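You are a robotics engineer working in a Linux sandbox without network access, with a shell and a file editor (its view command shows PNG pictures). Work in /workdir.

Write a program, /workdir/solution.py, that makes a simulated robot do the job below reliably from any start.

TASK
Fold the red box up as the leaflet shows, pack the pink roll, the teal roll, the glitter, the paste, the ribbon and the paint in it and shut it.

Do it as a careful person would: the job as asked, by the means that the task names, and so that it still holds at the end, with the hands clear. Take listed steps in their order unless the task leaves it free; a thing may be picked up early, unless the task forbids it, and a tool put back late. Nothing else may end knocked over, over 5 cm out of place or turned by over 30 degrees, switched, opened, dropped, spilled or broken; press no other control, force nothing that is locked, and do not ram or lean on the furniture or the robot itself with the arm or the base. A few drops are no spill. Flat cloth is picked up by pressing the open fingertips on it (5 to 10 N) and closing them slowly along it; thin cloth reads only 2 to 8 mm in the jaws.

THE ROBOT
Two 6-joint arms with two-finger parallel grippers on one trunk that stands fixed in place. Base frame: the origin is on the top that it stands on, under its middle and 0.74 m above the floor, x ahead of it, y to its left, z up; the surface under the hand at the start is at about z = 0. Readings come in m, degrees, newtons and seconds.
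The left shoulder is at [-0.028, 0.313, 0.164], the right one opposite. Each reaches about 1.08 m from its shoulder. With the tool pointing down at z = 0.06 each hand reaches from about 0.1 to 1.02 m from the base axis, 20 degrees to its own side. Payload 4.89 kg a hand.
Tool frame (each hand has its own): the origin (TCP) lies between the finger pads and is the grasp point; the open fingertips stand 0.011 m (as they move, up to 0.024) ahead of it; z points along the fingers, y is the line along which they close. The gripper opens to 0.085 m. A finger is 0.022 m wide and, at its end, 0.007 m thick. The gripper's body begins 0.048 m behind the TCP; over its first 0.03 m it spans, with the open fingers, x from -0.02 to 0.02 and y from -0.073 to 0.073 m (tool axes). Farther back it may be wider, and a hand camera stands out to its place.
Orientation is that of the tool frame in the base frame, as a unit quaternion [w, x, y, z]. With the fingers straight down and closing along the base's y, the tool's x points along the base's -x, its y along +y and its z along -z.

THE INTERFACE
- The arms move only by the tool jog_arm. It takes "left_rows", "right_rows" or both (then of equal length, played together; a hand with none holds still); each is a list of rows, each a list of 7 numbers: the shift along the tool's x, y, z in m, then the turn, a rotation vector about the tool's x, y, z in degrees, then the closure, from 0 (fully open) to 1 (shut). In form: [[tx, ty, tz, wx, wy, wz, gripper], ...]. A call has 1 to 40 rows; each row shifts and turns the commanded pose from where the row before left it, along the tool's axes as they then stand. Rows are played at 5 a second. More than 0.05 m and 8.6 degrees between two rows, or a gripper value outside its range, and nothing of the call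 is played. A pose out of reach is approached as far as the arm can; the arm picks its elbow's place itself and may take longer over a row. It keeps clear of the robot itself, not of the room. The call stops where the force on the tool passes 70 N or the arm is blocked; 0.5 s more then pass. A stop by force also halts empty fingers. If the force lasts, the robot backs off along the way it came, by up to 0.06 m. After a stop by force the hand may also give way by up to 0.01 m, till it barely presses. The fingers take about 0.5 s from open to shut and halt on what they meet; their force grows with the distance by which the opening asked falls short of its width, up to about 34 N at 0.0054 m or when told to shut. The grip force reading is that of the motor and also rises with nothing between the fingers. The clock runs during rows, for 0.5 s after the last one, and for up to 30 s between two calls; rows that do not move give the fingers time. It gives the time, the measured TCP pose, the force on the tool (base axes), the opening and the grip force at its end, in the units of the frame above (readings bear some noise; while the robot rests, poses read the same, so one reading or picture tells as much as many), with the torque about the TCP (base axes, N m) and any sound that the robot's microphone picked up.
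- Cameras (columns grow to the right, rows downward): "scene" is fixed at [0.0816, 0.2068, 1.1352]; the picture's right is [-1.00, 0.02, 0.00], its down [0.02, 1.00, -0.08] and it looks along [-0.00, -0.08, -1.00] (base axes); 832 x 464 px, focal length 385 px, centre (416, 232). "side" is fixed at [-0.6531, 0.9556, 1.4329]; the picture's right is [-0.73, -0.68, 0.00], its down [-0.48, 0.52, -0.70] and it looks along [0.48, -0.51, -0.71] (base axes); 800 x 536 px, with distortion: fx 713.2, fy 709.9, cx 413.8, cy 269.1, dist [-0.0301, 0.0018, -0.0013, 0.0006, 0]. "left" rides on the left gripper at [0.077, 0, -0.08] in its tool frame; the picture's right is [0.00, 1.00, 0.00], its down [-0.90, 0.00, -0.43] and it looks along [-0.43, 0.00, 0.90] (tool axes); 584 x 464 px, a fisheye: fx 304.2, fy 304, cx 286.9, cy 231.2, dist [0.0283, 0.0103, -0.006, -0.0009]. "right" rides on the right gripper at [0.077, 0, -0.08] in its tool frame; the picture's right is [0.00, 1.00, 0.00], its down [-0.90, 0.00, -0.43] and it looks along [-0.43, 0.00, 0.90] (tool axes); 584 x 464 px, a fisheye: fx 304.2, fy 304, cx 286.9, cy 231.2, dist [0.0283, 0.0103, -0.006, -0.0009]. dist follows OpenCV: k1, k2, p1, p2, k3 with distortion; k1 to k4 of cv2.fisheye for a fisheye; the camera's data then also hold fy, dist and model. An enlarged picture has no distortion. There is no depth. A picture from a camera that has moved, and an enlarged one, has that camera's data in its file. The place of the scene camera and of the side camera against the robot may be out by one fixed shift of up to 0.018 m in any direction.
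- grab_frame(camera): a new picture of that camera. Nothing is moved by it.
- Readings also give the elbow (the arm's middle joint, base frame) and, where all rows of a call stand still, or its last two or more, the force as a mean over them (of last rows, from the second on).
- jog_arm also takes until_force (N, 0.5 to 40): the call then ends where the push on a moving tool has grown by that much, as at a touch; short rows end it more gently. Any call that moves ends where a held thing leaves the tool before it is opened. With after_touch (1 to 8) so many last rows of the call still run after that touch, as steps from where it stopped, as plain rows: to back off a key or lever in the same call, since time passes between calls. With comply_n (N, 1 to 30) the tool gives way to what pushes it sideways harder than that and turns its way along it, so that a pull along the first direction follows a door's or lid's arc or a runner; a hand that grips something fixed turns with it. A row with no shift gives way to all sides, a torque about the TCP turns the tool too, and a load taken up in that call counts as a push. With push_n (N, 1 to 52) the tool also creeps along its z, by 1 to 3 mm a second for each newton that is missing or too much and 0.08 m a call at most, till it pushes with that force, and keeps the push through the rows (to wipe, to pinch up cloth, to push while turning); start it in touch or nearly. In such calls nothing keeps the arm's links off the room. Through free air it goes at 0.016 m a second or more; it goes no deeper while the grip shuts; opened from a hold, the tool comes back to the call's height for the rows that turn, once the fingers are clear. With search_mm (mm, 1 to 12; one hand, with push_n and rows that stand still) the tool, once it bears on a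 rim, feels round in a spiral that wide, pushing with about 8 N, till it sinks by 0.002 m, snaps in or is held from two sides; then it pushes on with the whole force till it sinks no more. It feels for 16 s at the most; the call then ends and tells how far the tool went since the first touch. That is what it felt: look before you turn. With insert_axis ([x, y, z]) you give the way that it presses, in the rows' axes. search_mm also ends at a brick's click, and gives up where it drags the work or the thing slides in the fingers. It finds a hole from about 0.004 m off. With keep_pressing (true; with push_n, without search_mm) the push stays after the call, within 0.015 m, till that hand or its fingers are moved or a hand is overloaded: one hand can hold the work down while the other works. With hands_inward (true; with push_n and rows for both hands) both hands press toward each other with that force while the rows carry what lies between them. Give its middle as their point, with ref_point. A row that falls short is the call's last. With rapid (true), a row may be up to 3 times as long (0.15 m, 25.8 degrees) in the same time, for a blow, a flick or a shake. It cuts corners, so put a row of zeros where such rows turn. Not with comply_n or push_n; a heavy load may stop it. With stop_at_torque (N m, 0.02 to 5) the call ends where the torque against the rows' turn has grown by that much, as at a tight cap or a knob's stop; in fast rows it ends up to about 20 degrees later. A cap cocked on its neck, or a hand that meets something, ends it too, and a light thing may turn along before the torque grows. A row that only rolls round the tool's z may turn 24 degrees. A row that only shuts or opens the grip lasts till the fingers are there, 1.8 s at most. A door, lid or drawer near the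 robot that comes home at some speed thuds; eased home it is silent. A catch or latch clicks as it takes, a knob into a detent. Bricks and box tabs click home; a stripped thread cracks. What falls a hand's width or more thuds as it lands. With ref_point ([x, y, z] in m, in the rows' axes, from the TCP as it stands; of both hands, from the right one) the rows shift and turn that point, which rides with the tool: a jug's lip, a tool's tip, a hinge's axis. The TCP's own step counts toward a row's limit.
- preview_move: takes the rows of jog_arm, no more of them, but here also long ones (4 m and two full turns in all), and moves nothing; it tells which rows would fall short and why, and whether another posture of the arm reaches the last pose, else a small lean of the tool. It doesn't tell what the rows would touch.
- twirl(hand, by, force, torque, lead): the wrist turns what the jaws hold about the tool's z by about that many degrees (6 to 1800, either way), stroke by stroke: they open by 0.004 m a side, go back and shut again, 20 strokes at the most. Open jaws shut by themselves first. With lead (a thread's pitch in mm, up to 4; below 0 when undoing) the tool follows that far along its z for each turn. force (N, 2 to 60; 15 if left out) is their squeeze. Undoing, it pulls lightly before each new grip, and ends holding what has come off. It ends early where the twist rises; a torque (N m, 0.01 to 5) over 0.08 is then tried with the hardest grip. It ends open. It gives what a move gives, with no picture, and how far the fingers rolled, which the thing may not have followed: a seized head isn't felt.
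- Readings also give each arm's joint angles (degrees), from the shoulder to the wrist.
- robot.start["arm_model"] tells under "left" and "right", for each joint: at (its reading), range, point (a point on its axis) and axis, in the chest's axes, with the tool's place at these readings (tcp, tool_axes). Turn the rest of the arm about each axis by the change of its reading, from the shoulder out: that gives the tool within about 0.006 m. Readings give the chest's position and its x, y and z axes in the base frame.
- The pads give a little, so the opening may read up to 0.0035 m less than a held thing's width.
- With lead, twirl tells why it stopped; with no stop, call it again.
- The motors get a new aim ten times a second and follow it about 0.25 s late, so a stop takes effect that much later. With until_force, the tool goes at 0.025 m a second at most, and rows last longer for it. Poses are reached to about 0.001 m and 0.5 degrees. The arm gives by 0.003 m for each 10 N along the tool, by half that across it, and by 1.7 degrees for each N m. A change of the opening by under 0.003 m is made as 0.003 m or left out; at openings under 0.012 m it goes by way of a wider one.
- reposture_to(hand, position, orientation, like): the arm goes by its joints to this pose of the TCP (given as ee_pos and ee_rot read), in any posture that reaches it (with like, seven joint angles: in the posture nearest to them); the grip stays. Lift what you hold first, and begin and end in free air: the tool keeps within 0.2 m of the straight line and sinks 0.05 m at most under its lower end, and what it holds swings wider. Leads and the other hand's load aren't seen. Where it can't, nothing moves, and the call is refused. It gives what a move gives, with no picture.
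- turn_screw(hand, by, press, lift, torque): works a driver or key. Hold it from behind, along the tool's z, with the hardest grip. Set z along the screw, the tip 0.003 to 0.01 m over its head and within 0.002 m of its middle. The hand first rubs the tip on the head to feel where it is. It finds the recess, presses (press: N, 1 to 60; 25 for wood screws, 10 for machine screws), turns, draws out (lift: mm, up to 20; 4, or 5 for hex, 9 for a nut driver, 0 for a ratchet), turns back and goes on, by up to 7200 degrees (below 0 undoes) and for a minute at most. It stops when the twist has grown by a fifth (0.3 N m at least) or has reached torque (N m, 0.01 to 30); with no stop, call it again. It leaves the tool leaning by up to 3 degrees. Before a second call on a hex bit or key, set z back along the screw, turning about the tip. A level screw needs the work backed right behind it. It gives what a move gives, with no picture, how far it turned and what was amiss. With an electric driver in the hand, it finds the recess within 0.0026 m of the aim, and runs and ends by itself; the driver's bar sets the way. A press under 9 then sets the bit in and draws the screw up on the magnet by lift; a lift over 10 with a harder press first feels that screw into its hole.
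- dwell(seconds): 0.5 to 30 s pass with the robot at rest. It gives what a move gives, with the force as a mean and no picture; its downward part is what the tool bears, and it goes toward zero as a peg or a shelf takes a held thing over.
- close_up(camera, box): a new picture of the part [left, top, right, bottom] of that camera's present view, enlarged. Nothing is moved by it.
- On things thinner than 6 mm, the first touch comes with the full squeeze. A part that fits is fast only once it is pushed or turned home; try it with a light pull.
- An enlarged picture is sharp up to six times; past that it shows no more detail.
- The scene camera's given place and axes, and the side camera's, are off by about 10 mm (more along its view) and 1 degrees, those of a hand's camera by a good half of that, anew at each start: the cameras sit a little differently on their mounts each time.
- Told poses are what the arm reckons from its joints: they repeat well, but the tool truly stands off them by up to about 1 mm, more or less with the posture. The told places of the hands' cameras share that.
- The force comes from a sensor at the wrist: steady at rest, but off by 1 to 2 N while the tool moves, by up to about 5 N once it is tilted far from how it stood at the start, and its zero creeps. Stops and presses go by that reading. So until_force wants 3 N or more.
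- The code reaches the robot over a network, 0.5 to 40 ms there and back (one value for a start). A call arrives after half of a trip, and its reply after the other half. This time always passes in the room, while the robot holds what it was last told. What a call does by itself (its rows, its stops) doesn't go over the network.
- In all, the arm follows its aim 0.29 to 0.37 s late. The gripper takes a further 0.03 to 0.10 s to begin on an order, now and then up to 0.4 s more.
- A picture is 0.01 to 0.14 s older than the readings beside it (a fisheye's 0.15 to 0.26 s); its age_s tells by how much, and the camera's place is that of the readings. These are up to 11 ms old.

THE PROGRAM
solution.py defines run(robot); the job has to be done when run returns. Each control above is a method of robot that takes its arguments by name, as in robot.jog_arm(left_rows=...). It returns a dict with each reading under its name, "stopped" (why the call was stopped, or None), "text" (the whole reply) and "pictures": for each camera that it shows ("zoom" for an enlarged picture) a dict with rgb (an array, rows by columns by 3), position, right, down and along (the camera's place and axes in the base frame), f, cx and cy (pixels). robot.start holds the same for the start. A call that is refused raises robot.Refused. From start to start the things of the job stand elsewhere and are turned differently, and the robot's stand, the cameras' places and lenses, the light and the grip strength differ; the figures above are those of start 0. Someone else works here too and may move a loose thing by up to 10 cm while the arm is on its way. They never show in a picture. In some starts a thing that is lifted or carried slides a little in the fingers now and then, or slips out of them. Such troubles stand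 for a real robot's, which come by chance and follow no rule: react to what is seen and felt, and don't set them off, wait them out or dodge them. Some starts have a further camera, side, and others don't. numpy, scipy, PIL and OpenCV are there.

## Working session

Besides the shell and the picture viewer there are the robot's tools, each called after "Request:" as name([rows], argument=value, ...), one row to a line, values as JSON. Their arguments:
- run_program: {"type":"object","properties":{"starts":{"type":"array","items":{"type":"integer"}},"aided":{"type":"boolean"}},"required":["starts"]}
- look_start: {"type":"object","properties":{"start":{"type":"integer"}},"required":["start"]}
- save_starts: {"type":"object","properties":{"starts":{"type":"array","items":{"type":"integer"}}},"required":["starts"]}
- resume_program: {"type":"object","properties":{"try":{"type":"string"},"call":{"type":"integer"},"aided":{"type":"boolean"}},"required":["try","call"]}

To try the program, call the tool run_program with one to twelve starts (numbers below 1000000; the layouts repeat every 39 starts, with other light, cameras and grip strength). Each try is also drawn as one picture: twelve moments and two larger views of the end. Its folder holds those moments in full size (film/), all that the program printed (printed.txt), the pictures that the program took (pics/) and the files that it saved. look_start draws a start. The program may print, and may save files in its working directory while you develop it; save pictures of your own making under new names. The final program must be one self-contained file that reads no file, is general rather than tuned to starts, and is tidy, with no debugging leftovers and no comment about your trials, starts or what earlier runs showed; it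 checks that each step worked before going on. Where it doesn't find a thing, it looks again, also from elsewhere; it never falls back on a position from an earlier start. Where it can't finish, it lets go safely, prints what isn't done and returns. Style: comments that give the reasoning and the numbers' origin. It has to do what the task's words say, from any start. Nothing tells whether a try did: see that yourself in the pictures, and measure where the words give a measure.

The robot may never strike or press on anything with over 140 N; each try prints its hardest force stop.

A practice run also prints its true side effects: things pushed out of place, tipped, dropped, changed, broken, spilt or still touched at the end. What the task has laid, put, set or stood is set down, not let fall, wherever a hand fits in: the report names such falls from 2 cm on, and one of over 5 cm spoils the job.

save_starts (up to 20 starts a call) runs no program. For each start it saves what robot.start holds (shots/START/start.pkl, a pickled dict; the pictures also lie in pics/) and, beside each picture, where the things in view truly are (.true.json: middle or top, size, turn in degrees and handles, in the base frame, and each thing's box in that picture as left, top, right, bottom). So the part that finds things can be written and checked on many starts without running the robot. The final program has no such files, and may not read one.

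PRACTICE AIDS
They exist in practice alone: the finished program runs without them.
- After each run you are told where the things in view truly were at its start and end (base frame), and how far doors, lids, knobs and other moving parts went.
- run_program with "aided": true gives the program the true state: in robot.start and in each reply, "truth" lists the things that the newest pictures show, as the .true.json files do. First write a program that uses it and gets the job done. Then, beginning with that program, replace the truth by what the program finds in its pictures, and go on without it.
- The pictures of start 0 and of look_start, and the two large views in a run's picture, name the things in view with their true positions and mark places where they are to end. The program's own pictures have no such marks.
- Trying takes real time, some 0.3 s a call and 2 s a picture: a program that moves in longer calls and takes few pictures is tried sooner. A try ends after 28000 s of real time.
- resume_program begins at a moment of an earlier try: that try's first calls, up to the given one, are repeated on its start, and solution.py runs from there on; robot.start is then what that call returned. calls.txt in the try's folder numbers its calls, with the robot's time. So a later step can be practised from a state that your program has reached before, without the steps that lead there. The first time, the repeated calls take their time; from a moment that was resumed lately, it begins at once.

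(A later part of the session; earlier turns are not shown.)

```bash
cd /workdir && cat p1_base.py
```

```text
import re
from typing import NamedTuple

import cv2
import numpy as np
from scipy.ndimage import map_coordinates
from scipy.optimize import least_squares
from scipy.spatial.transform import Rotation

X, Y, Z = np.eye(3)
HANDS = ('left', 'right')


class Trouble(Exception):
    """A step did not work and could not be put right."""


def vec(*a):
    return np.array(a, float)


def sin(deg):
    return np.sin(np.radians(deg))


def cos(deg):
    return np.cos(np.radians(deg))


def unit(a):
    return a / (np.linalg.norm(a, axis=-1, keepdims=True) + 1e-12)


def turn(axis, deg):
    x, y, z = axis
    k = np.array([[0, -z, y], [z, 0, -x], [-y, x, 0]])
    return np.eye(3) + sin(deg) * k + (1 - cos(deg)) * k @ k


def azimuth(d):
    return np.degrees(np.arctan2(d[1], d[0]))


# ---------------------------------------------------------------- the card
# Flat blank in mm, measured in rectified pictures: u runs from the middle of
# the floor toward the lid, v to the left. The card is 3 thick and bends about
# its mid plane.
HALF = 1.5
FLOOR_U, FLOOR_V = 71.5, 86.4      # creases round the floor
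WALL = 51.0                        # height of a wall above its crease
EAR_U = 68.3                       # creases of the ears
FRONT_REACH = 106.5                # front crease to the inner wall's cut edge


def mirrored(half):
    return half + [(u, -v) for u, v in half[::-1]]


def panels():
    """name: (parent, point of the crease, direction away from it, outline, its cut edges)"""
    out = {'floor': (None, None, None, mirrored([(-FLOOR_U, FLOOR_V), (FLOOR_U, FLOOR_V)]), ())}
    rim = FLOOR_V + WALL
    ear = [(EAR_U, 90), (127.7, 90), (127.7, 125.5), (107.7, 135.5), (EAR_U, 135.5)]
    wing = [(130, 82), (131.5, 90), (137, 99.5), (152, 112), (177, 125), (234, 125), (250.6, 82)]
    for s, hand in zip((1, -1), HANDS):
        side = [(-EAR_U, FLOOR_V * s), (-EAR_U, rim * s), (EAR_U, rim * s), (EAR_U, FLOOR_V * s)]
        out[hand + ' side'] = ('floor', side[0], (0, s), side, (1,))
        for a, end in ((-1, ' front ear'), (1, ' back ear')):
            out[hand + end] = (hand + ' side', (EAR_U * a, 0), (a, 0),
                               [(u * a, v * s) for u, v in ear], (0, 1, 2, 3))
    for name, parent, near, far, cut in (
            ('front wall', 'floor', (-71.5, 86.5), (-122.5, 86.5), (0, 2)),
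            ('wall top', 'front wall', (-122.5, 83.4), (-128.8, 83.4), ()),
            ('inner wall', 'wall top', (-128.8, 83.4), (-178.0, 80.8), (0, 1, 2)),
            ('back wall', 'floor', (71.5, 86.0), (122.5, 86.0), (0, 2)),
            ('lid', 'back wall', (122.5, 82.0), (255.4, 82.0), ()),
            ('flap', 'lid', (255.4, 77.0), (299.7, 66.0), (0, 1, 2))):
        out[name] = (parent, near, (np.sign(near[0]), 0), mirrored([near, far]), cut)
    for s, hand in zip((1, -1), HANDS):
        out[hand + ' wing'] = ('lid', (0, 82 * s), (0, s), [(u, v * s) for u, v in wing], range(6))
    return out


PANELS = panels()
NAMES = list(PANELS)
OUTLINES = [np.array(PANELS[name][3], float) for name in NAMES]


def edge_samples():
    """Points every 5 mm along all outlines: place, outward normal, panel, whether the edge is cut."""
    rows = []
    for i, outline in enumerate(OUTLINES):
        for e, (a, b) in enumerate(zip(outline, np.roll(outline, -1, 0))):
            length = np.linalg.norm(b - a)
            normal = vec(b[1] - a[1], a[0] - b[0]) / length
            normal *= np.sign(normal @ (a - outline.mean(0)))
            count = max(1, int((length - 4) / 5))
            for t in (2 + (np.arange(count) + 0.5) * (length - 4) / count) / length:
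                p = a + (b - a) * t
                if p[0] > -177.9 or not 27 < abs(p[1]) < 67:      # the two tabs stand out there
                    rows.append([*p, 0, *normal, 0, i, e in PANELS[NAMES[i]][4]])
    rows = np.array(rows)
    return rows[:, :3], rows[:, 3:6], rows[:, 6].astype(int), rows[:, 7] > 0


EDGE_AT, EDGE_OUT, EDGE_OF, EDGE_CUT = edge_samples()


def frames(shape):
    """Rotation and shift of each panel, from flat (u, v, 0) to the base frame.

    A shape holds x, y, yaw and each crease's angle; z and pitch (about the
    front wall's foot) are for when the box is held up."""
    yaw = turn(Z, shape['yaw'])
    rot = yaw @ turn(Y, -shape.get('pitch', 0))
    middle = vec(shape['x'], shape['y'], shape.get('z', 0) + HALF)
    out = {'floor': (rot, middle + (yaw - rot) @ vec(-FLOOR_U - HALF, 0, -HALF))}
    for name, (parent, at, away, _, _) in PANELS.items():
        if parent:
            bend, at = turn((away[1], -away[0], 0), shape.get(name, 0)), vec(*at, 0)
            rot, shift = out[parent]
            out[name] = (rot @ bend, rot @ (at - bend @ at) + shift)
    return np.array([out[n][0] for n in NAMES]), np.array([out[n][1] for n in NAMES])


def place(frame, owner, points):
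    return np.einsum('nij,nj->ni', frame[0][owner], points) + frame[1][owner]


def first_hit(frame, eye, points, skip, margin):
    """Share of the way from the eye to each point at which card is first met (inf for never)."""
    first = np.full(len(points), np.inf)
    for i, (rot, shift, outline) in enumerate(zip(*frame, OUTLINES)):
        e, p = (eye - shift) @ rot, (points - shift) @ rot
        t = (e[2] - np.sign(e[2]) * HALF) / (e[2] - p[:, 2] + 1e-9)
        q = (e[:2] + t[:, None] * (p[:, :2] - e[:2]))[:, None] - outline
        d = unit(np.roll(outline, -1, 0) - outline)
        side = d[:, 0] * q[..., 1] - d[:, 1] * q[..., 0]
        hit = ((side > -margin).all(1) | (side < margin).all(1)) & (t > 0) & (skip != i)
        first[hit] = np.minimum(first, t)[hit]
    return first


# ---------------------------------------------------------------- seeing
class Camera:
    """What stays the same for a hand's camera: its colour cast and how it sits off its told place."""

    def __init__(self, picture):
        # The start picture shows mostly table and walls, which are near grey.
        rgb = picture['rgb'][::4, ::4].reshape(-1, 3).astype(np.float32)
        level = rgb.sum(1)
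        self.gain = 150 / np.median(rgb[level > np.percentile(level, 55)], 0)
        self.mount = np.zeros(6)      # shift in mm and turn in degrees, in its own axes


class View:
    def __init__(self, picture, camera):
        self.lens, self.camera = picture, camera
        self.told = np.array(picture['position']) * 1000
        u, _, v = np.linalg.svd(np.array([picture[k] for k in ('right', 'down', 'along')]).T)
        self.axes = u @ v
        self.rgb = cv2.GaussianBlur(picture['rgb'].astype(np.float32), (0, 0), 0.7) * camera.gain
        self.red = self.rgb[..., 0] - self.rgb[..., 1]
        self.light = self.rgb[..., 0] + self.rgb[..., 1] + 10

    def eye(self):
        return self.told + self.axes @ self.camera.mount[:3]

    def project(self, points):
        axes = self.axes @ Rotation.from_rotvec(self.camera.mount[3:], degrees=True).as_matrix()
        d, c = (points - self.eye()) @ axes, self.lens
        r = np.hypot(d[..., 0], d[..., 1]) + 1e-9
        t = np.minimum(np.arctan2(r, d[..., 2]), 1.4)
        scale = t * np.polyval([*c['dist'][::-1], 1], t * t) / r
        return np.stack([c['cx'] + c['f'] * d[..., 0] * scale, c['cy'] + c['fy'] * d[..., 1] * scale], -1)

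    def inside(self, uv):
        return ((uv > 6) & (uv < vec(*self.red.shape[::-1]) - 7)).all(-1)

    @staticmethod
    def sample(image, uv):
        return map_coordinates(image, [uv[..., 1], uv[..., 0]], order=1, mode='nearest')

    def outline(self, shape):
        """Points where red should end in this view: panel, place in it, place in the room, way out."""
        frame, eye = frames(shape), self.eye()
        rot, middle = frame[0][EDGE_OF], place(frame, EDGE_OF, EDGE_AT)
        ray = unit(eye - middle)
        facing = (ray * rot[:, :, 2]).sum(1)
        outward = np.einsum('nij,nj->ni', rot, EDGE_OUT)
        across = unit(np.cross(np.cross(outward, rot[:, :, 2]), ray))
        across *= np.sign((across * outward).sum(1))[:, None]
        # A cut edge is not red, so red ends at the face turned to us. A bent
        # crease is round and red, and shows only against the background.
        offset = np.where(EDGE_CUT[:, None], np.sign(facing)[:, None] * rot[:, :, 2], across) * HALF
        points = middle + offset
        keep = (abs(facing) > 0.2) & self.inside(self.project(points))
        keep &= np.where(EDGE_CUT, first_hit(frame, eye, points, EDGE_OF, 2) > 0.98,
                         np.isinf(first_hit(frame, eye, points + 3 * across, -1, 0.5)))
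        local = EDGE_AT + np.einsum('nji,nj->ni', rot, offset)
        return EDGE_OF[keep], local[keep], points[keep], across[keep]

    def match(self, shape, reach):
        """Look across the expected outline, up to reach mm, for the nearest step from red to not red."""
        owner, local, points, across = self.outline(shape)
        uv = self.project(points)
        normal = self.project(points + across) - uv
        span = np.clip(reach * np.linalg.norm(normal, axis=1), 2.5, 30)
        normal = unit(normal)
        steps = np.arange(-span.max(initial=1) - 4, span.max(initial=1) + 4, 0.5)
        line = uv[:, None] + steps[None, :, None] * normal[:, None]
        red, light = self.sample(self.red, line), self.sample(self.light, line)
        inner, outer = np.s_[:, :-11], np.s_[:, 11:]      # 2.5 px to either side
        half = (red[inner] + red[outer]) / 2
        before, after = red[:, 5:-6] - half, red[:, 6:-5] - half
        at = steps[5:-6] + 0.5 * before / np.maximum(before - after, 1e-6)
        # Card reads 0.45 or more in red / light, all else under 0.3; the black fingers are no edge.
        good = ((before > 0) & (after <= 0) & (red[inner] > 0.35 * light[inner])
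                & (red[outer] < 0.27 * light[outer]) & (red[inner] - red[outer] > 20)
                & (light[outer] > 90) & (abs(at) < span[:, None]))
        best = np.argmin(np.where(good, abs(at), 1e9), 1)
        row = np.arange(len(best))
        hit = good[row, best]
        return owner[hit], local[hit], normal[hit], (uv + at[row, best][:, None] * normal)[hit]

    def clashes(self, shape, slant=0):
        """For points 7 mm to either side of the outline: whether their colour speaks against this shape.

        Panels seen at less than that slant are left out."""
        frame, eye, lid = frames(shape), self.eye(), NAMES.index('lid')
        points = np.vstack([place(frame, EDGE_OF, EDGE_AT + side * EDGE_OUT) for side in (-7, 7)])
        facing = (unit(eye - points) * np.tile(frame[0][EDGE_OF, :, 2], (2, 1))).sum(1)
        points = points[self.inside(self.project(points)) & (abs(facing) >= sin(slant))]
        red, light = (self.sample(image, self.project(points)) for image in (self.red, self.light))
        hit = first_hit(frame, eye, points, -1, -3)
        pale = (red < 0.15 * light) & (light > 200)
        if shape.get('front wall', 0) > 80:      # goods may hide what lies low in the tray
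            pale &= points[:, 2] > 22
        if (eye - frame[1][lid]) @ frame[0][lid, :, 2] < 0:      # the lid's outside bears white print
            pale &= first_hit(frame, eye, points, lid, -3) == hit
        bare = np.isinf(first_hit(frame, eye, points, -1, 4))
        return np.r_[pale[np.isfinite(hit) & (light > 90)], (red > 0.35 * light)[bare & (light > 90)]]

    def rims(self, shape, panel):
        """Score for a panel that stands before red: its cut edge should show there as a line that is not red."""
        frame, eye = frames(shape), self.eye()
        pick = EDGE_CUT & (EDGE_OF == NAMES.index(panel))
        rot, points = frame[0][NAMES.index(panel)], place(frame, EDGE_OF[pick], EDGE_AT[pick])
        seen = ((unit(eye - points) * (EDGE_OUT[pick] @ rot.T)).sum(1) > 0.4) & self.inside(self.project(points))
        points = points[seen & (first_hit(frame, eye, points, EDGE_OF[pick], 1) > 0.98)]
        uv = self.project(points[:, None] + vec(-6, -1.5, 0, 1.5, 6)[:, None] * rot[:, 2])
        red = self.sample(self.red, uv) > 0.33 * self.sample(self.light, uv)
        return (red[:, 0] & red[:, 4] & ~red[:, 2]).sum() - red.all(1).sum()

    def misses(self, frame, matched):
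        owner, local, normal, uv = matched
        return ((self.project(place(frame, owner, local)) - uv) * normal).sum(1)


def fit(views, shape, spread, calibrate=(), reaches=(8, 4, 2.5, 2)):
    """Adjust the entries of shape named in spread (their uncertainty), and the given cameras' mounts.

    Returns the new shape and how many outline points agree with it."""
    shape, names = dict(shape), list(spread)
    prior = np.r_[[shape.get(n, 0) for n in names], np.zeros(6 * len(calibrate))]
    # A hand's camera is told to about 5 mm (more along its view) and 0.6 degrees; an edge is found to half a pixel.
    sigma = np.r_[list(spread.values()), [5, 5, 10, 0.6, 0.6, 0.6] * len(calibrate)]
    x = np.concatenate([prior[:len(names)]] + [c.mount for c in calibrate])

    def apply(x):
        shape.update(zip(names, x))
        for camera, mount in zip(calibrate, x[len(names):].reshape(-1, 6)):
            camera.mount = mount.copy()
        return frames(shape)

    def residuals(x):
        frame = apply(x)
        miss = np.concatenate([v.misses(frame, m) for v, m in zip(views, matches)]) / slack
        return np.r_[slack * np.sign(miss) * np.sqrt(np.log1p(miss ** 2)), 0.5 * (x - prior) / sigma]      # Cauchy loss

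    for reach in reaches:
        apply(x)
        matches, slack = [v.match(shape, reach) for v in views], max(0.5, reach / 4)
        x = least_squares(residuals, x, x_scale=sigma, max_nfev=8).x
    frame = apply(x)
    return shape, sum((abs(v.misses(frame, m)) < 1.5).sum() for v, m in zip(views, matches))


def scan(views, shape, creases, values):
    """The shape with the angle of a crease (or the angles of several, 'a, b') that the pictures bear out best."""
    names = creases.split(', ')
    weight = 3 if 'lid' in names else 1      # a shut lid's edge lies on the tray's rim and would be matched twice
    return max(({**shape, **dict(zip(names, np.atleast_1d(a)))} for a in values),
               key=lambda s: sum(len(v.match(s, 4)[0]) - weight * v.clashes(s).sum() + 2 * v.rims(s, names[0]) for v in views))
```

```bash
cd /workdir && cat p2_arms.py
```

```text
# ---------------------------------------------------------------- the arms
def pointing(camera, lean=0, toward=0):
    """Tool axes: fingers down, the camera at one azimuth, the hand leaning toward another."""
    return turn((-sin(toward), cos(toward), 0), lean) @ turn(Z, camera + 180) @ np.diag([-1., 1, -1])


def tip_ahead(gap):
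    """The fingers swing on 57 mm links: their tips are 11 mm ahead of the TCP open, 24 shut."""
    return np.sqrt(57.15 ** 2 - (gap / 2 - 5) ** 2) - 33.25


class Pose(NamedTuple):
    at: np.ndarray        # TCP in mm
    axes: np.ndarray
    gap: float = 0        # opening asked of the fingers
    pace: float = 45      # mm a row on the way here

    def moved(self, shift):
        return self._replace(at=self.at + shift)

    def backed(self, way):
        return self.moved(-way * self.axes[:, 2])

    def opened(self, gap):
        return self._replace(gap=gap)

    def slowly(self, pace):
        return self._replace(pace=pace)


def balls(links):
    """Cover (start, end, radius) links with balls: rows of x, y, z, radius."""
    return np.array([[*p, radius] for a, b, radius in links
                     for p in np.linspace(a, b, int(np.linalg.norm(b - a) / radius * 2) + 2)])


def between(a, b):
    return (np.linalg.norm(a[:, None, :3] - b[:, :3], axis=2) - a[:, None, 3] - b[:, 3]).min()


# The post that carries the scene camera, measured in the pictures like the room below.
POST = balls([(vec(0, 0, 0), vec(0, 0, 50), 55), (vec(-30, 0, 100), vec(50, 0, 100), 40),
              (vec(0, 0, 100), vec(-100, 0, 800), 35)])


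def arm_body(hand, pose):
    """Balls round an arm in this pose, and how far it is from its limits and from itself.

    The link lengths are those of arm_model; the left arm is the right one's mirror image."""
    flip = vec(1, -1 if hand == 'left' else 1, 1)
    p, (x, y, z), foot = pose.at * flip, pose.axes.T * flip, vec(60, -420, 164)
    third = p - 242 * z
    heading = azimuth(third - foot) - np.degrees(np.arcsin(min(1, 134 / np.hypot(*(third - foot)[:2]))))
    ahead, aside = vec(cos(heading), sin(heading), 0), vec(-sin(heading), cos(heading), 0)
    link = unit(np.cross(z, aside))
    second = third - 100 * link
    first = second - 134 * aside
    r = first - foot
    bend = np.degrees(np.arccos(np.clip((r @ r - 425 ** 2 - 392 ** 2) / (2 * 425 * 392), -1, 1)))
    lift = azimuth((r[2], r @ ahead)) - azimuth((425 + 392 * cos(bend), 392 * sin(bend)))
    elbow = foot + 425 * (sin(lift) * ahead + cos(lift) * Z)
    roll = azimuth((-link @ x, np.cross(x, link) @ z))
    root = balls([(foot - 164 * Z, foot + 20 * Z, 65), (foot + 40 * aside, foot + 160 * aside, 60),
                  (foot + 138 * aside, elbow + 138 * aside, 55)])
    fore = balls([(elbow + 10 * aside, elbow + 160 * aside, 62), (elbow + 7 * aside, first + 7 * aside, 42)])
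    wrist = balls([(first - 15 * aside, second - 7 * aside, 43), (second - 15 * link, third, 43),
                   (third - 15 * z, third + 100 * z, 43)])
    tool = balls([(p - 140 * z, p - 85 * z, 40), (p - 65 * z - 45 * y, p - 65 * z + 45 * y, 20),
                  (p - 88 * z + 40 * x, p - 88 * z + 80 * x, 20), (p - 40 * z, p - 10 * z, 15)])
    spare = min(5 * (160 - bend), 3 * (bend - 15), 2 * (174 - abs(roll)), 3 * (72 - 90 + np.degrees(np.arccos(abs(z @ aside)))),
                between(root, np.vstack([wrist, tool])), between(fore, tool))
    return np.vstack([root, fore, wrist, tool]) * [*flip, 1], spare


def room_gap(body):
    """Distance to the walls, the shelf, the standing leaflet, the table and the post."""
    x, y, z, radius = body.T
    shelf = np.hypot(np.maximum(520 - x, 0), np.maximum(470 - z, 0))
    face = np.max([0.4 * z - 0.92 * (x - 305), z - 270, x - 560, 0 * x], 0)
    leaflet = np.hypot(face, np.maximum(np.interp(x, (305, 420), (225, 190)) - y, 0))
    table = np.where(radius < 44, z + 15 * (radius < 16), np.inf)      # the fingers may come down to it
    return min((np.min([y + 540, 735 - x, shelf, leaflet, table], 0) - radius).min(), between(body, POST))


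def clearance(poses):
    """The least room in mm that the arms have in these poses."""
    bodies, spares = zip(*(arm_body(hand, pose) for hand, pose in poses.items()))
    return min(*spares, *map(room_gap, bodies), between(*bodies) if len(bodies) > 1 else np.inf)


def lean_and_roll(hand, axes):
    """The tool's lean as a rotation vector, and the camera's azimuth as the wrist has to wind to it."""
    axis = np.cross(-Z, axes[:, 2])
    lean = azimuth((-axes[2, 2], np.linalg.norm(axis)))
    least = -50 if hand == 'left' else -310      # the last joint's two ends meet about there
    roll = azimuth(turn(unit(axis), -lean) @ axes[:, 0])
    return vec(*unit(axis)[:2] * lean, (roll - least) % 360 + least)


def stride(hand, start, end):
    """The poses, one a row, that lead from start to end."""
    a, b = lean_and_roll(hand, start.axes), lean_and_roll(hand, end.axes)
    swing = np.degrees(Rotation.from_matrix(start.axes.T @ end.axes).magnitude())
    if swing < 40:
        b[2] = a[2] + (b[2] - a[2] + 180) % 360 - 180
    if swing > 8.4:
        swing = np.linalg.norm((b - a)[:2]) + abs(b - a)[2]
    count = int(np.ceil(max(0.1, np.linalg.norm(end.at - start.at) / end.pace - 1e-6, swing / 8.4)))
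    poses = []
    for share in np.arange(1, count + 1) / count:
        *lean, roll = a + (b - a) * share
        axes = turn(unit(vec(*lean, 0)), np.hypot(*lean)) @ pointing(roll)
        poses.append(Pose(start.at + (end.at - start.at) * share, axes, end.gap))
    return poses


class Arms:
    def __init__(self, robot):
        self.robot, self.reply, self.heard = robot, robot.start, ''
        self.aim = {hand: self.measured(hand) for hand in HANDS}

    def measured(self, hand):
        w, *xyz = self.reply[hand + '_ee_rot']
        return Pose(vec(*self.reply[hand + '_ee_pos']) * 1000, Rotation.from_quat([*xyz, w]).as_matrix(),
                    float(np.clip(self.reply[hand + '_grip_width'] * 1000, 0, 85)))

    def force(self, hand):
        return vec(*self.reply[hand + '_wrist_force'])

    def plan(self, ways):
        """Rows of poses for both hands together, and the least room along them."""
        paths = {}
        for hand in HANDS:
            paths[hand] = [self.aim[hand]]
            for pose in ways.get(hand, ()):
                paths[hand] += stride(hand, paths[hand][-1], pose)
        count = max(map(len, paths.values()))
        rows = [{hand: path[min(i, len(path) - 1)] for hand, path in paths.items()} for i in range(1, count)]
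        return rows, min(map(clearance, rows[::-2]), default=np.inf)

    def move(self, rest=0, limit=None, **ways):
        """Take each named hand through its poses; two rows of rest let it settle for a reading or picture.

        With a limit, it is trouble when a hand meets that force in N."""
        rows, room = self.plan(ways)
        if room < min(-5, clearance(self.aim) - 1):
            raise Trouble('there is no room for the arms')
        rows += (rows[-1:] or [dict(self.aim)]) * rest
        for first in range(0, len(rows), 40):
            steps = {hand + '_rows': [self.step(hand, row[hand]) for row in rows[first:first + 40]] for hand in ways}
            reply = self.robot.jog_arm(**steps, **({'until_force': limit} if limit else {}))
            # Half open fingers that brush the card on both sides count as holding it, and the robot
            # halts and relaxes both hands when that touch ends. Nothing is lost then, so the move goes on.
            halt = re.search(r'row (\d+) \((\w+) hand\): the held thing left', reply['stopped'] or '')
            if halt and (ahead := rows[first + int(halt[1]) - 1:])[0][halt[2]].gap > 0:
                self.reply, self.heard = reply, self.heard + reply['text']
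                self.aim = {hand: self.measured(hand) for hand in HANDS}
                return self.move(**{hand: [row[hand] for row in ahead] for hand in HANDS})
            self.note(reply)

    def roundabout(self, hand, way):
        """The way itself if the arm has room along its last leg, else the roomiest of some detours."""
        start, end = [self.aim[hand], *way][-2:]
        line = stride(hand, start, end)
        if min(clearance({hand: pose}) for pose in line[::2]) > min(0, clearance({hand: start}) - 1):
            return way
        vias = [line[len(line) * i // 4].moved(100 * side) for i in (1, 2, 3) for side in (X, -X, Y, -Y, Z)]
        via = max(vias, key=lambda via: min(clearance({hand: p}) for p in (stride(hand, start, via) + stride(hand, via, end))[1::2]))
        return [*way[:-1], via, end]

    def travel(self, **ways):
        """A move through free air: where the arms would meet, one of them sets out later."""
        ways = {hand: self.roundabout(hand, way) for hand, way in ways.items()}
        options = [{**ways, late: [self.aim[late]] * wait + ways[late]} for wait in (0, 4, 8, 16) for late in ways]
        self.move(2, **max(options, key=lambda option: min(self.plan(option)[1], 15)))

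    def go(self, hand, *poses, rest=0):
        self.move(rest, **{hand: poses})

    def step(self, hand, pose):
        last, self.aim[hand] = self.aim[hand], pose
        swing = Rotation.from_matrix(last.axes.T @ pose.axes).as_rotvec(degrees=True)
        return [*map(float, [*(pose.at - last.at) @ last.axes / 1000, *swing, 1 - pose.gap / 85])]

    def note(self, reply):
        self.reply = reply
        self.heard += reply['text']
        # A hand that presses as hard as we ever ask stands 12 mm off its aim.
        astray = any(np.linalg.norm(self.measured(h).at - self.aim[h].at) > 20 for h in HANDS)
        if reply['stopped'] or astray:
            self.aim = {h: self.measured(h).opened(self.aim[h].gap) for h in HANDS}
            raise Trouble('an arm was stopped: ' + (reply['stopped'] or 'it fell short'))

    def wait(self, seconds):
        self.note(self.robot.dwell(seconds=seconds))
```

```bash
cd /workdir && cat p3_tray.py
```

```text
# ---------------------------------------------------------------- poses by the box
OTHER = dict(zip(HANDS, HANDS[::-1]))
SIGN = {'left': 1, 'right': -1}
# Where the blank is worked on: here both arms get at all of it, between the post and the leaflet.
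BENCH = dict(x=274, y=51, yaw=-9)
WIDE = (20, 14, 8, 4, 2.5, 2)      # mm, round by round, for a fit that starts far off
HOVER = 105       # fingertip height that clears the raised walls
LOCKED = {'front wall': 90, 'wall top': 81, 'inner wall': 99, 'left side': 89, 'right side': 89,
          'left front ear': 90, 'right front ear': 90}
EAR_ANGLES = (*range(92, 70, -4), *range(48, -20, -12))
FRONT_ANGLES = {'front wall': range(0, 96, 4), 'wall top': range(0, 90, 6)}
SETTLE = 4        # seconds for a crease to take its set; it then keeps 0.58 of the angle it was held at


def on_panel(shape, panel, point, axes, gap=0, corner=(0, 0)):
    """Pose that brings the fingertips (or that corner of them, in tool x and y) to a point of a panel."""
    rot, shift = (part[NAMES.index(panel)] for part in frames(shape))
    return Pose(rot @ (point - axes @ vec(*corner, tip_ahead(gap))) + shift, rot @ axes, gap)


def by_box(shape, point, axes, gap=0, corner=(0, 0)):
    """The same for a point (u, v, height above the table)."""
    return on_panel(shape, 'floor', point - HALF * Z, axes, gap, corner)


def sweep(shape, count, **goal):
    """Shapes in equal steps toward the goal; spaces in the names of creases are written as _."""
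    goal = {name.replace('_', ' '): value for name, value in goal.items()}
    return [{**shape, **{n: shape.get(n, 0) + (v - shape.get(n, 0)) * i / count for n, v in goal.items()}}
            for i in range(1, count + 1)]


def through(keys, step):
    """Straight lines from key to key, on which no entry changes by more than this step at a time."""
    return [key for a, b in zip(keys, keys[1:])
            for key in np.linspace(a, b, int(np.abs(np.subtract(a, b)).max() / step) + 2)[1:]]


def search(view, shape, reach, swing):
    """The place and yaw near the given ones at which red lies within the card's outline and not outside it."""
    frame = frames({**shape, 'x': 0, 'y': 0, 'yaw': 0})
    points = np.vstack([place(frame, EDGE_OF[::3], (EDGE_AT + side * EDGE_OUT)[::3]) for side in (-8, 8)])
    weight = np.where(np.isfinite(first_hit(frame, 300 * Z, points, -1, 0)), 1, -1)
    # Dark things (the post, the fingers) may hide the card, so they count neither way.
    red = np.where(view.red > 0.35 * view.light, 1, -1.0 * (view.light > 150)).astype(np.float32)
    best = vec(shape['x'], shape['y'], shape['yaw'])
    for step, twist, count in ((16, 6, max(reach // 16, swing // 6)), (5, 2, 4)):
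        cover = cv2.GaussianBlur(red, (0, 0), step / 3)
        span = np.arange(-count, count + 1)
        shifts = np.array([(x, y, 0) for x in span * step for y in span * step]) + vec(*best[:2], 0)
        yaws = best[2] + span * twist
        score = [view.sample(cover, view.project(shifts[:, None] + points @ turn(Z, a).T)) @ weight for a in yaws]
        i, j = np.unravel_index(np.argmax(score), np.shape(score))
        best = vec(*shifts[j, :2], yaws[i])
    return {**shape, **dict(zip(('x', 'y', 'yaw'), best))}


# ---------------------------------------------------------------- the tray
class Tray:
    """Finds the blank and folds its lower part, steps 2 to 6 of the leaflet."""

    def __init__(self, robot):
        self.robot, self.arms = robot, Arms(robot)
        self.cameras = {hand: Camera(robot.start['pictures'][hand]) for hand in HANDS}
        self.shape = dict(x=200, y=50, yaw=0)      # only the middle of the first search
        self.calibrated = self.locked = self.closed = False

    def angle(self, crease):
        return self.shape.get(crease, 0)

    def finger(self, point, axes, gap=0, corner=(0, 0)):
        return by_box(self.shape, vec(*point), axes, gap, corner)

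    def stands_at(self, spot):
        off = vec(*[self.shape[k] - spot[k] for k in spot])
        return np.hypot(*off[:2]) < 11 and abs(off[2]) < 5

    def holding(self):
        """Whether the left hand is shut on the double front wall, which is 9.3 mm thick."""
        return self.arms.aim['left'].gap == 0 and 5 < self.arms.measured('left').gap < 16

    def view(self, hand):
        return View(self.robot.grab_frame(camera=hand)['pictures'][hand], self.cameras[hand])

    def track(self, views, unknown=(), calibrate=(), reaches=(7, 3.5, 2)):
        """Fit the shape to these views; unknown maps creases to the angles to try.

        Gives the number of outline points that agree, or 0 if it doesn't fit."""
        shape, free = self.shape, [n for n in NAMES if not (self.locked and n in LOCKED)]
        for creases in unknown:
            if not (self.locked and creases in LOCKED):
                shape = scan(views, shape, creases, unknown[creases])
        unknown = ', '.join(unknown).split(', ')
        # Ears show only against red and the wall top is too narrow, so their angles are not refined.
        spread = {n: 10 if n in unknown else 2 for n in free
                  if (shape.get(n) or n in unknown) and not n.endswith(('ear', 'top'))}
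        mounts = [camera.mount for camera in calibrate]
        shape, agree = fit(views, shape, {'x': 8, 'y': 8, 'yaw': 2, **spread}, calibrate, reaches)
        # Shadows and cut edges make up to 4 % of the points clash, a shift by some centimetres 10 % or more.
        if agree >= 30 and np.concatenate([v.clashes(shape, 10) for v in views]).mean() < 0.08:
            self.shape = shape
            return agree
        for camera, mount in zip(calibrate, mounts):
            camera.mount = mount
        return 0

    def look(self, hands=HANDS, unknown=(), **how):
        if not self.track([self.view(hand) for hand in hands], unknown, **how):
            raise Trouble('the box is not as it should be')

    def gauge(self, hand, crease, angles):
        """While the box is held down, only the crease that was worked on needs a look."""
        views = [self.view(hand)]
        self.shape = fit(views, scan(views, self.shape, crease, angles), {crease: 10})[0]

    def survey(self, unknown=(), calibrate=()):
        """Look for the box from high above, if need be from further places. Gives the view."""
        for at, camera in ((vec(270, 20, 240), 250), (vec(230, -60, 270), 200), (vec(250, 110, 290), 100)):
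            self.arms.travel(left=[Pose(at, pointing(camera), 85)], right=[Pose(vec(450, -260, 240), pointing(-40))])
            view, known, fits = self.view('left'), self.shape, []
            for self.shape in (search(view, known, 150, 50), known):      # the search is misled if a crease has given
                fits.append((self.track([view], unknown, calibrate, WIDE), self.shape))
                if fits[-1][0] > 100:
                    break
            agree, self.shape = max(fits, key=lambda fitted: fitted[0])
            if agree > 60:      # from up here even the shut box shows over 100 points
                return view
            self.shape = known
        raise Trouble('the box is not to be seen')

    def withdraw(self):
        """Stand the box level if it is held tipped, and let go of everything."""
        aim, self.shape['pitch'] = self.arms.aim['left'], 0
        if not self.holding() or aim.axes[2, 2] < -cos(4):
            return self.draw_back(*HANDS)
        self.draw_back('right')
        self.arms.go('left', Pose(aim.at + tip_ahead(9) * (aim.axes[:, 2] + Z), pointing(azimuth(aim.axes[:, 0])), 0, 3))
        self.draw_back('left')

    def draw_back(self, *hands):
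        """Open whatever is pinched, then draw the hands back along their fingers and up."""
        def way(hand, back, upright):
            aim, gap = self.arms.aim[hand], self.arms.measured(hand).gap
            aim = aim.opened(min(85, max(aim.gap, gap + 14)) if gap > 1.5 else 0)
            out = aim.backed(back).slowly(12)
            up = out.moved(Z * max(0, 140 - out.at[2])).slowly(30)
            if upright and aim.axes[2, 2] < -cos(35):
                up = up._replace(axes=pointing(azimuth(aim.axes[:, 0])))
            return [aim] * 3 + [out, up] * bool(aim.at[2] < 230)

        options = [{hand: way(hand, back, hand in upright) for hand in hands} for back in (45, 25, 0) for upright in ('', *HANDS, HANDS)]
        self.arms.move(**max(options, key=lambda option: min(self.arms.plan(option)[1], 0)))

    def ensure(self, done, step, unknown=(), tries=4):
        """Repeat a step till it is seen to be done; after trouble, let go and find the box anew."""
        lost = False
        for _ in range(tries):
            try:
                if lost:
                    self.withdraw()
                    self.survey(unknown)
                lost = False
                if not done():
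                    step()
                if done():
                    return
            except Trouble as trouble:
                print('trying again:', trouble)
                lost = True
        raise Trouble(f'it did not work in {tries} tries')

    def drag_tips(self, shape, z):
        return {'left': by_box(shape, vec(25, -50, z), pointing(120)),
                'right': by_box(shape, vec(225, -50, z + 1), pointing(-60, 10, -45))}

    def calibrate(self):
        """Views of the still flat card from different sides show how the cameras sit on their mounts."""
        views = [self.survey((), [self.cameras['left']])]
        self.arms.travel(**{hand: [pose] for hand, pose in self.drag_tips(self.shape, HOVER).items()})
        self.calibrated = self.track(views + [self.view(hand) for hand in HANDS], (), list(self.cameras.values()), WIDE)

    def to_bench(self):
        """Two fingertips pressed on floor and lid slide and turn the blank to the bench."""
        for _ in range(3):
            if self.stands_at(BENCH):
                return
            self.arms.travel(**{hand: [pose] for hand, pose in self.drag_tips(self.shape, HOVER).items()})
            self.look()
            # The card creeps under the fingers: it follows some 93 % of their way and 80 % of their turn.
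            goal = {k: self.shape[k] + (BENCH[k] - self.shape[k]) / share for k, share in zip(BENCH, (0.92, 0.94, 0.8))}
            start = self.drag_tips(self.shape, 3)
            self.press(start, 13)
            sunk = {hand: self.arms.aim[hand].at - start[hand].at for hand in HANDS}
            way = max(np.linalg.norm(pose.at - start[hand].at) for hand, pose in self.drag_tips(goal, 3).items())
            path = [self.drag_tips(shape, 3) for shape in sweep(self.shape, int(way / 6) + 1, **goal)]
            self.arms.move(1, **{hand: [step[hand].moved(sunk[hand]) for step in path] for hand in HANDS})
            self.let_up(*HANDS)
            self.shape.update(BENCH)
            self.look(reaches=WIDE)

    def press(self, touching, force, **others):
        """Press these hands down from the poses in which they just touch; the arm gives 1 mm for 3 N."""
        idle = {hand: self.arms.force(hand) for hand in touching}
        self.arms.move(2, **others, **{hand: [pose.moved(5 * Z).slowly(25), pose.moved(-Z * force / 3.3).slowly(4)]
                                       for hand, pose in touching.items()})
        for hand in touching:
            for _ in range(3):
                missing = force - (self.arms.force(hand) - idle[hand])[2]
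                if abs(missing) < force / 4:
                    break
                self.arms.go(hand, self.arms.aim[hand].moved(-Z * np.clip(missing / 3, -4, 3)), rest=2)
            else:
                raise Trouble('the card is not under the finger')

    def rise(self, hand):
        aim = self.arms.aim[hand]
        return [aim.moved(12 * Z).slowly(6), aim.moved(Z * max(12, HOVER + 25 - aim.at[2]))]

    def let_up(self, *hands):
        self.arms.move(2, **{hand: self.rise(hand) for hand in hands})

    def begin(self, hand, start, holder, force=20, push=None):
        """Bring one hand over its start and hold the floor down with the other, after a last look.

        start and holder give the poses for the shape as it then is; push is the way the card will be pushed."""
        arms, other = self.arms, OTHER[hand]
        self.to_bench()
        arms.travel(**{hand: [start().moved(HOVER * Z)], other: [holder().moved(HOVER * Z)]})
        self.look()
        idle = arms.force(other)
        self.press({other: holder()}, force, **{hand: [start().slowly(25)]})
        if push is not None:
            # A pressing arm also shoves sideways (it gives 1 mm for 5 N there); turn that against the push.
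            astray = arms.force(other) - idle - 6 * turn(Z, self.shape['yaw']) @ push
            arms.go(other, arms.aim[other].moved(astray * (X + Y) / 5))

    def holder(self, u, v, camera, lean, toward):
        """The holding hand leans away from the other one, and so touches with a corner."""
        return lambda: self.finger((u, v, 3 + 9 * sin(lean)), pointing(camera, lean, toward))

    def peg(self, crease, out, camera_in=False):
        """Poses of the shut fingers, narrow side first, with their leading corner r out from a crease and z up."""
        axes = pointing(azimuth(out) + 180 * camera_in, 1.5, azimuth(-out))
        return lambda r, z: self.finger(crease + r * out + z * Z, axes, corner=(11 if camera_in else -11, 0))

    def swing_up(self, hand, peg, depth, push, angle):
        """Stand the peg on the table, push it against a flat panel's cut edge and let friction carry that up.

        The crease wants 3.5 N at the edge and the pads' friction is 0.6; the push has a reserve for
        the 1 mm (5 N) by which the arm may stray from the arc."""
        arms, clear = self.arms, depth + 4
        idle, outward = arms.force(hand), unit(peg(1, 0).at - peg(0, 0).at)
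        for z in (-1, -2.5, -4):
            # The table is hard: met at more than 5 mm a second, it stops the arm.
            arms.go(hand, peg(clear, z + 3.5).slowly(2.5), peg(clear, z).slowly(0.9), rest=2)
            if (weight := (arms.force(hand) - idle)[2]) > 1.5:
                break
        z += (weight - 1) / 3.5      # barely on the table: under more than 6 N the tip would judder as it slides
        r = depth - 1.5
        arms.go(hand, peg(clear, z), peg(r, z).slowly(1.5), rest=2)
        while (missing := push - (arms.force(hand) - idle) @ outward) > 1.5 and r > depth - 7:
            r -= np.clip(missing / 4.5, 0.5, 2)
            arms.go(hand, peg(r, z), rest=2)
        arms.go(hand, *[peg(r - depth * (1 - cos(a)) + 0.7 * sin(a), z + (depth - 2) * sin(a))
                        for a in (3, *range(7, angle + 1, 6))])

    def carry_up(self, hand, peg, r, z, give, angle):
        """The same for an edge that is already z above the table; the radius gives that much under the load."""
        below, radius, first = min(z - 3, 15), np.hypot(r, z), azimuth((r, z))
        arc = [(radius - np.interp(a - first, (0, 15), (1.5, give)), a) for a in np.arange(first, angle, 4)]
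        self.arms.go(hand, peg(r + 5, z - below).slowly(25), peg(r, z - below).slowly(3),
                     *[peg(c * cos(a), c * sin(a) - below) for c, a in arc])

    def fold_side(self, hand):
        """Step 2. It has to end nearly upright, or its ears would stand far above the wall top. From 135
        degrees on they bear on the card, and much past 144 they would be bent backward."""
        s, name = SIGN[hand], hand + ' side'
        peg = self.peg(vec(-55 if s > 0 else 52, FLOOR_V * s, 0), s * Y, s > 0)
        # The holder stands nearly in line with the push, or the blank would turn about it.
        holder = self.holder(-35, -55, -40, 20, -60) if s > 0 else self.holder(45, 40, 140, 16, 145)
        self.begin(hand, lambda: peg(WALL + 4, 5), holder, 32, -s * Y)

        def face(a):
            return peg(38 * cos(a) + HALF * sin(a), HALF + 38 * sin(a) - HALF * cos(a)).slowly(6)

        if self.angle(name) < 9:
            self.swing_up(hand, peg, WALL, 15, 55)
        else:
            self.carry_up(hand, peg, WALL * cos(self.angle(name)), WALL * sin(self.angle(name)), 2.5, 62)
        self.arms.go(hand, peg(15, 37).slowly(5), *map(face, np.linspace(90, 144, 9)))
        self.arms.wait(SETTLE)
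        self.arms.go(hand, *[face(a).slowly(12) for a in np.linspace(144, 80, 5)[1:]], peg(25, 42).slowly(15))
        self.let_up(*HANDS)
        self.look(unknown={name: range(0, 100, 5), f'{hand} front ear': range(0, -45, -10), f'{hand} back ear': range(0, -45, -10)})

    def fold_ear(self, side, end):
        """Step 3. The left hand sweeps the front ears in, the right hand the back ones."""
        s, a = SIGN[side], -1 if end == 'front' else 1
        hand = 'left' if a < 0 else 'right'
        lean, toward = (12, 0) if a < 0 else (6 * (s > 0), -90)      # off the post, or off the leaflet

        def behind(angle, gap=0):
            """The finger behind the ear, 36 mm from its crease and 20 up; it is 22 by 26 thick there."""
            wall = turn(X, -s * (90 - self.angle(side + ' side')))
            axes = pointing(-90 * a, np.interp(angle, (0, 80), (lean, 0)), toward)
            along, out = wall @ vec(a * cos(angle), -s * sin(angle), 0), wall @ vec(a * sin(angle), s * cos(angle), 0)
            thick = 11 * abs(out @ axes[:, 0]) + 13 * abs(out @ axes[:, 1]) + max(0, 30 * out @ axes[:, 2])
            crease = vec(EAR_U * a, FLOOR_V * s, HALF) + 20 * wall @ Z
            return self.finger(crease + 36 * along + (thick + HALF + gap) * out, axes)

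        def beside(u, v):
            return self.finger((u, (v + 23 * sin(lean)) * s, 28), pointing(-90, lean, toward)).slowly(15)

        name = f'{side} {end} ear'
        holder = self.holder(55, -15 * s, 0, 22, 0) if a < 0 else self.holder(-28, -25 * s, 150, 20, 160)
        self.begin(hand, lambda: behind(-10, 7), holder)
        # A back ear that stands less than square would wedge the back wall, so it is swept farther.
        self.arms.go(hand, *map(behind, range(-2, 150 if end == 'front' else 160, 10)))
        self.arms.wait(SETTLE - 1)
        self.arms.go(hand, *map(behind, np.linspace(125, 60, 4)))
        if end == 'back':
            # The sweeps drag the side back by some 8 degrees, where friction in its crease keeps it.
            self.arms.go(hand, beside(108, 118), beside(55, 118), beside(55, 97).slowly(6), rest=1)
            self.arms.go(hand, beside(55, 112).slowly(6))
            self.shape[side + ' side'] += 6
        self.let_up(*HANDS)
        self.look(unknown={name: EAR_ANGLES})

    def front_edge(self):
        """How far out from the front crease and how high the inner wall's cut edge lies."""
        frame = frames({**self.shape, 'x': 0, 'y': 0, 'yaw': 0})
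        u, _, z = place(frame, [NAMES.index('inner wall')], vec(-FLOOR_U - FRONT_REACH, 0, -HALF)[None])[0]
        return -u - FLOOR_U, z

    def raise_front(self):
        """Step 4. Lifted by its far edge, the whole front would kink and slip off the peg. So the
        inner wall is first given a slight set, till the peg can stand well below that edge."""
        peg, inner = self.peg(vec(-FLOOR_U, 30, 0), -X, True), FRONT_REACH - WALL
        self.begin('left', lambda: peg(FRONT_REACH + 4, 5), self.holder(35, 25, 0, 22, 0), 30, X)
        for _ in range(3):
            if self.front_edge()[1] > 8:
                break
            self.swing_up('left', lambda r, z: peg(WALL + r, z), inner, 13, 43)
            self.arms.wait(SETTLE - 1)
            self.arms.go('left', peg(FRONT_REACH + 4, 34).slowly(6), peg(FRONT_REACH + 4, 60), rest=2)
            self.gauge('left', 'wall top', range(0, 40, 3))
            self.arms.go('left', peg(FRONT_REACH + 4, 8).slowly(25), rest=2)
        self.carry_up('left', peg, *self.front_edge(), 5, 64)
        self.arms.go('left', peg(20, 76).slowly(6), peg(-8, 76).slowly(6))
        self.arms.wait(SETTLE - 2)
        self.arms.go('left', peg(65, 72).slowly(15), peg(70, 120), rest=2)
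        self.gauge('left', 'front wall', range(0, 80, 3))

    def roll_front(self):
        """Steps 5 and 6. Shut fingers lay the inner wall over the ears (an open finger would curl up
        under that load); then one pushes it down inside while the other keeps the front wall up."""
        def inner(u, z, gap=0, lean=0):
            """The pad of the inner finger at u and z."""
            return self.finger((u, 12, z), pointing(90, lean, 180), gap, (0, gap / 2))

        def path(*keys):
            """Short steps through these keys, so that the fingers keep time with the arm."""
            return [inner(*key) for key in through(keys, 4.5)]

        arms = self.arms
        if self.angle('front wall') < 35:
            self.raise_front()
        else:
            self.begin('left', lambda: inner(-150, 72), self.holder(35, 25, 0, 22, 0), 25)
        # An inner wall that is well bent already would pass under the high way.
        bent, idle = self.angle('inner wall') > 45, arms.force('left')
        way = [(-105, 60), (-58, 62)] if bent else [(-105, 80), (-78, 90), (-65, 88), (-53, 82), (-44, 72)]
        self.shape['inner wall'] = 60
        arms.go('left', inner(-150, 120), inner(-150, 72).slowly(25), inner(*way[0]).slowly(10),
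                *path(*way, (-39, 60), (-38, 54)))
        if (arms.force('left') - idle)[2] < 5 and self.angle('front wall') < 80:      # it takes some 20 N there
            self.shape['inner wall'] = 10 if bent else 60
            raise Trouble('the inner wall is not under the finger')
        # Pressed straight down, the ears would jam; rocking the wall lets them slide and draw the sides up.
        arms.go('left', *path((-38, 54), (-50, 55), (-38, 51), (-50, 53), (-58, 62)), rest=1)
        arms.go('left', *path((-58, 62, 0, 0), (-58, 62, 46, 5), (-58, 61, 50, 25), (-40, 50, 38, 25),
                              (-45, 35, 31, 13), (-47, 24, 28, 0)), rest=1)
        # The hand rises as it shuts, so that the tabs can ride over the floor to their slots.
        arms.heard = ''
        arms.go('left', *[inner(gap - 73.5, z, gap) for gap, z in ((22, 23), (17, 24.5), (13, 25.5)) for _ in range(2)],
                inner(-63.7, 25.5, 9.3).opened(0), rest=3)
        if not self.holding():
            raise Trouble('the front wall is not in the fingers')
        # The other hand presses on the wall top. The tabs go home once the squeeze is eased to some 6 N,
        # which still keeps them over their slots.
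        top = self.finger((-67, -66, 57), pointing(-90, 20, -90), corner=(11, 0))
        arms.go('right', *self.rise('right'), top.moved(vec(30, -20, 45)), top.moved(20 * Z))
        self.press({'right': top}, 36, left=[inner(-63.7, 21, 9.3).opened(0).slowly(2)])
        arms.go('left', arms.aim['left'].opened(6.5), rest=2)
        if 'click' not in arms.heard:
            arms.go('right', arms.aim['right'].moved(-4 * Z).slowly(2), rest=2)
        arms.go('left', *[inner(-56, 24, 25)] * 2, inner(-56, 70, 25).slowly(20))
        self.let_up(*HANDS)
        # Only the tabs keep the front wall upright; without them it springs back to about 52 degrees.
        self.shape.update(LOCKED if 'click' in arms.heard else {'front wall': 52, 'wall top': 22})
        self.look(unknown={'front wall': range(90, 30, -6)} if 'click' in arms.heard else FRONT_ANGLES)
        self.locked = 'click' in arms.heard and self.angle('front wall') > 80
        if self.locked:
            self.shape.update(LOCKED)
```

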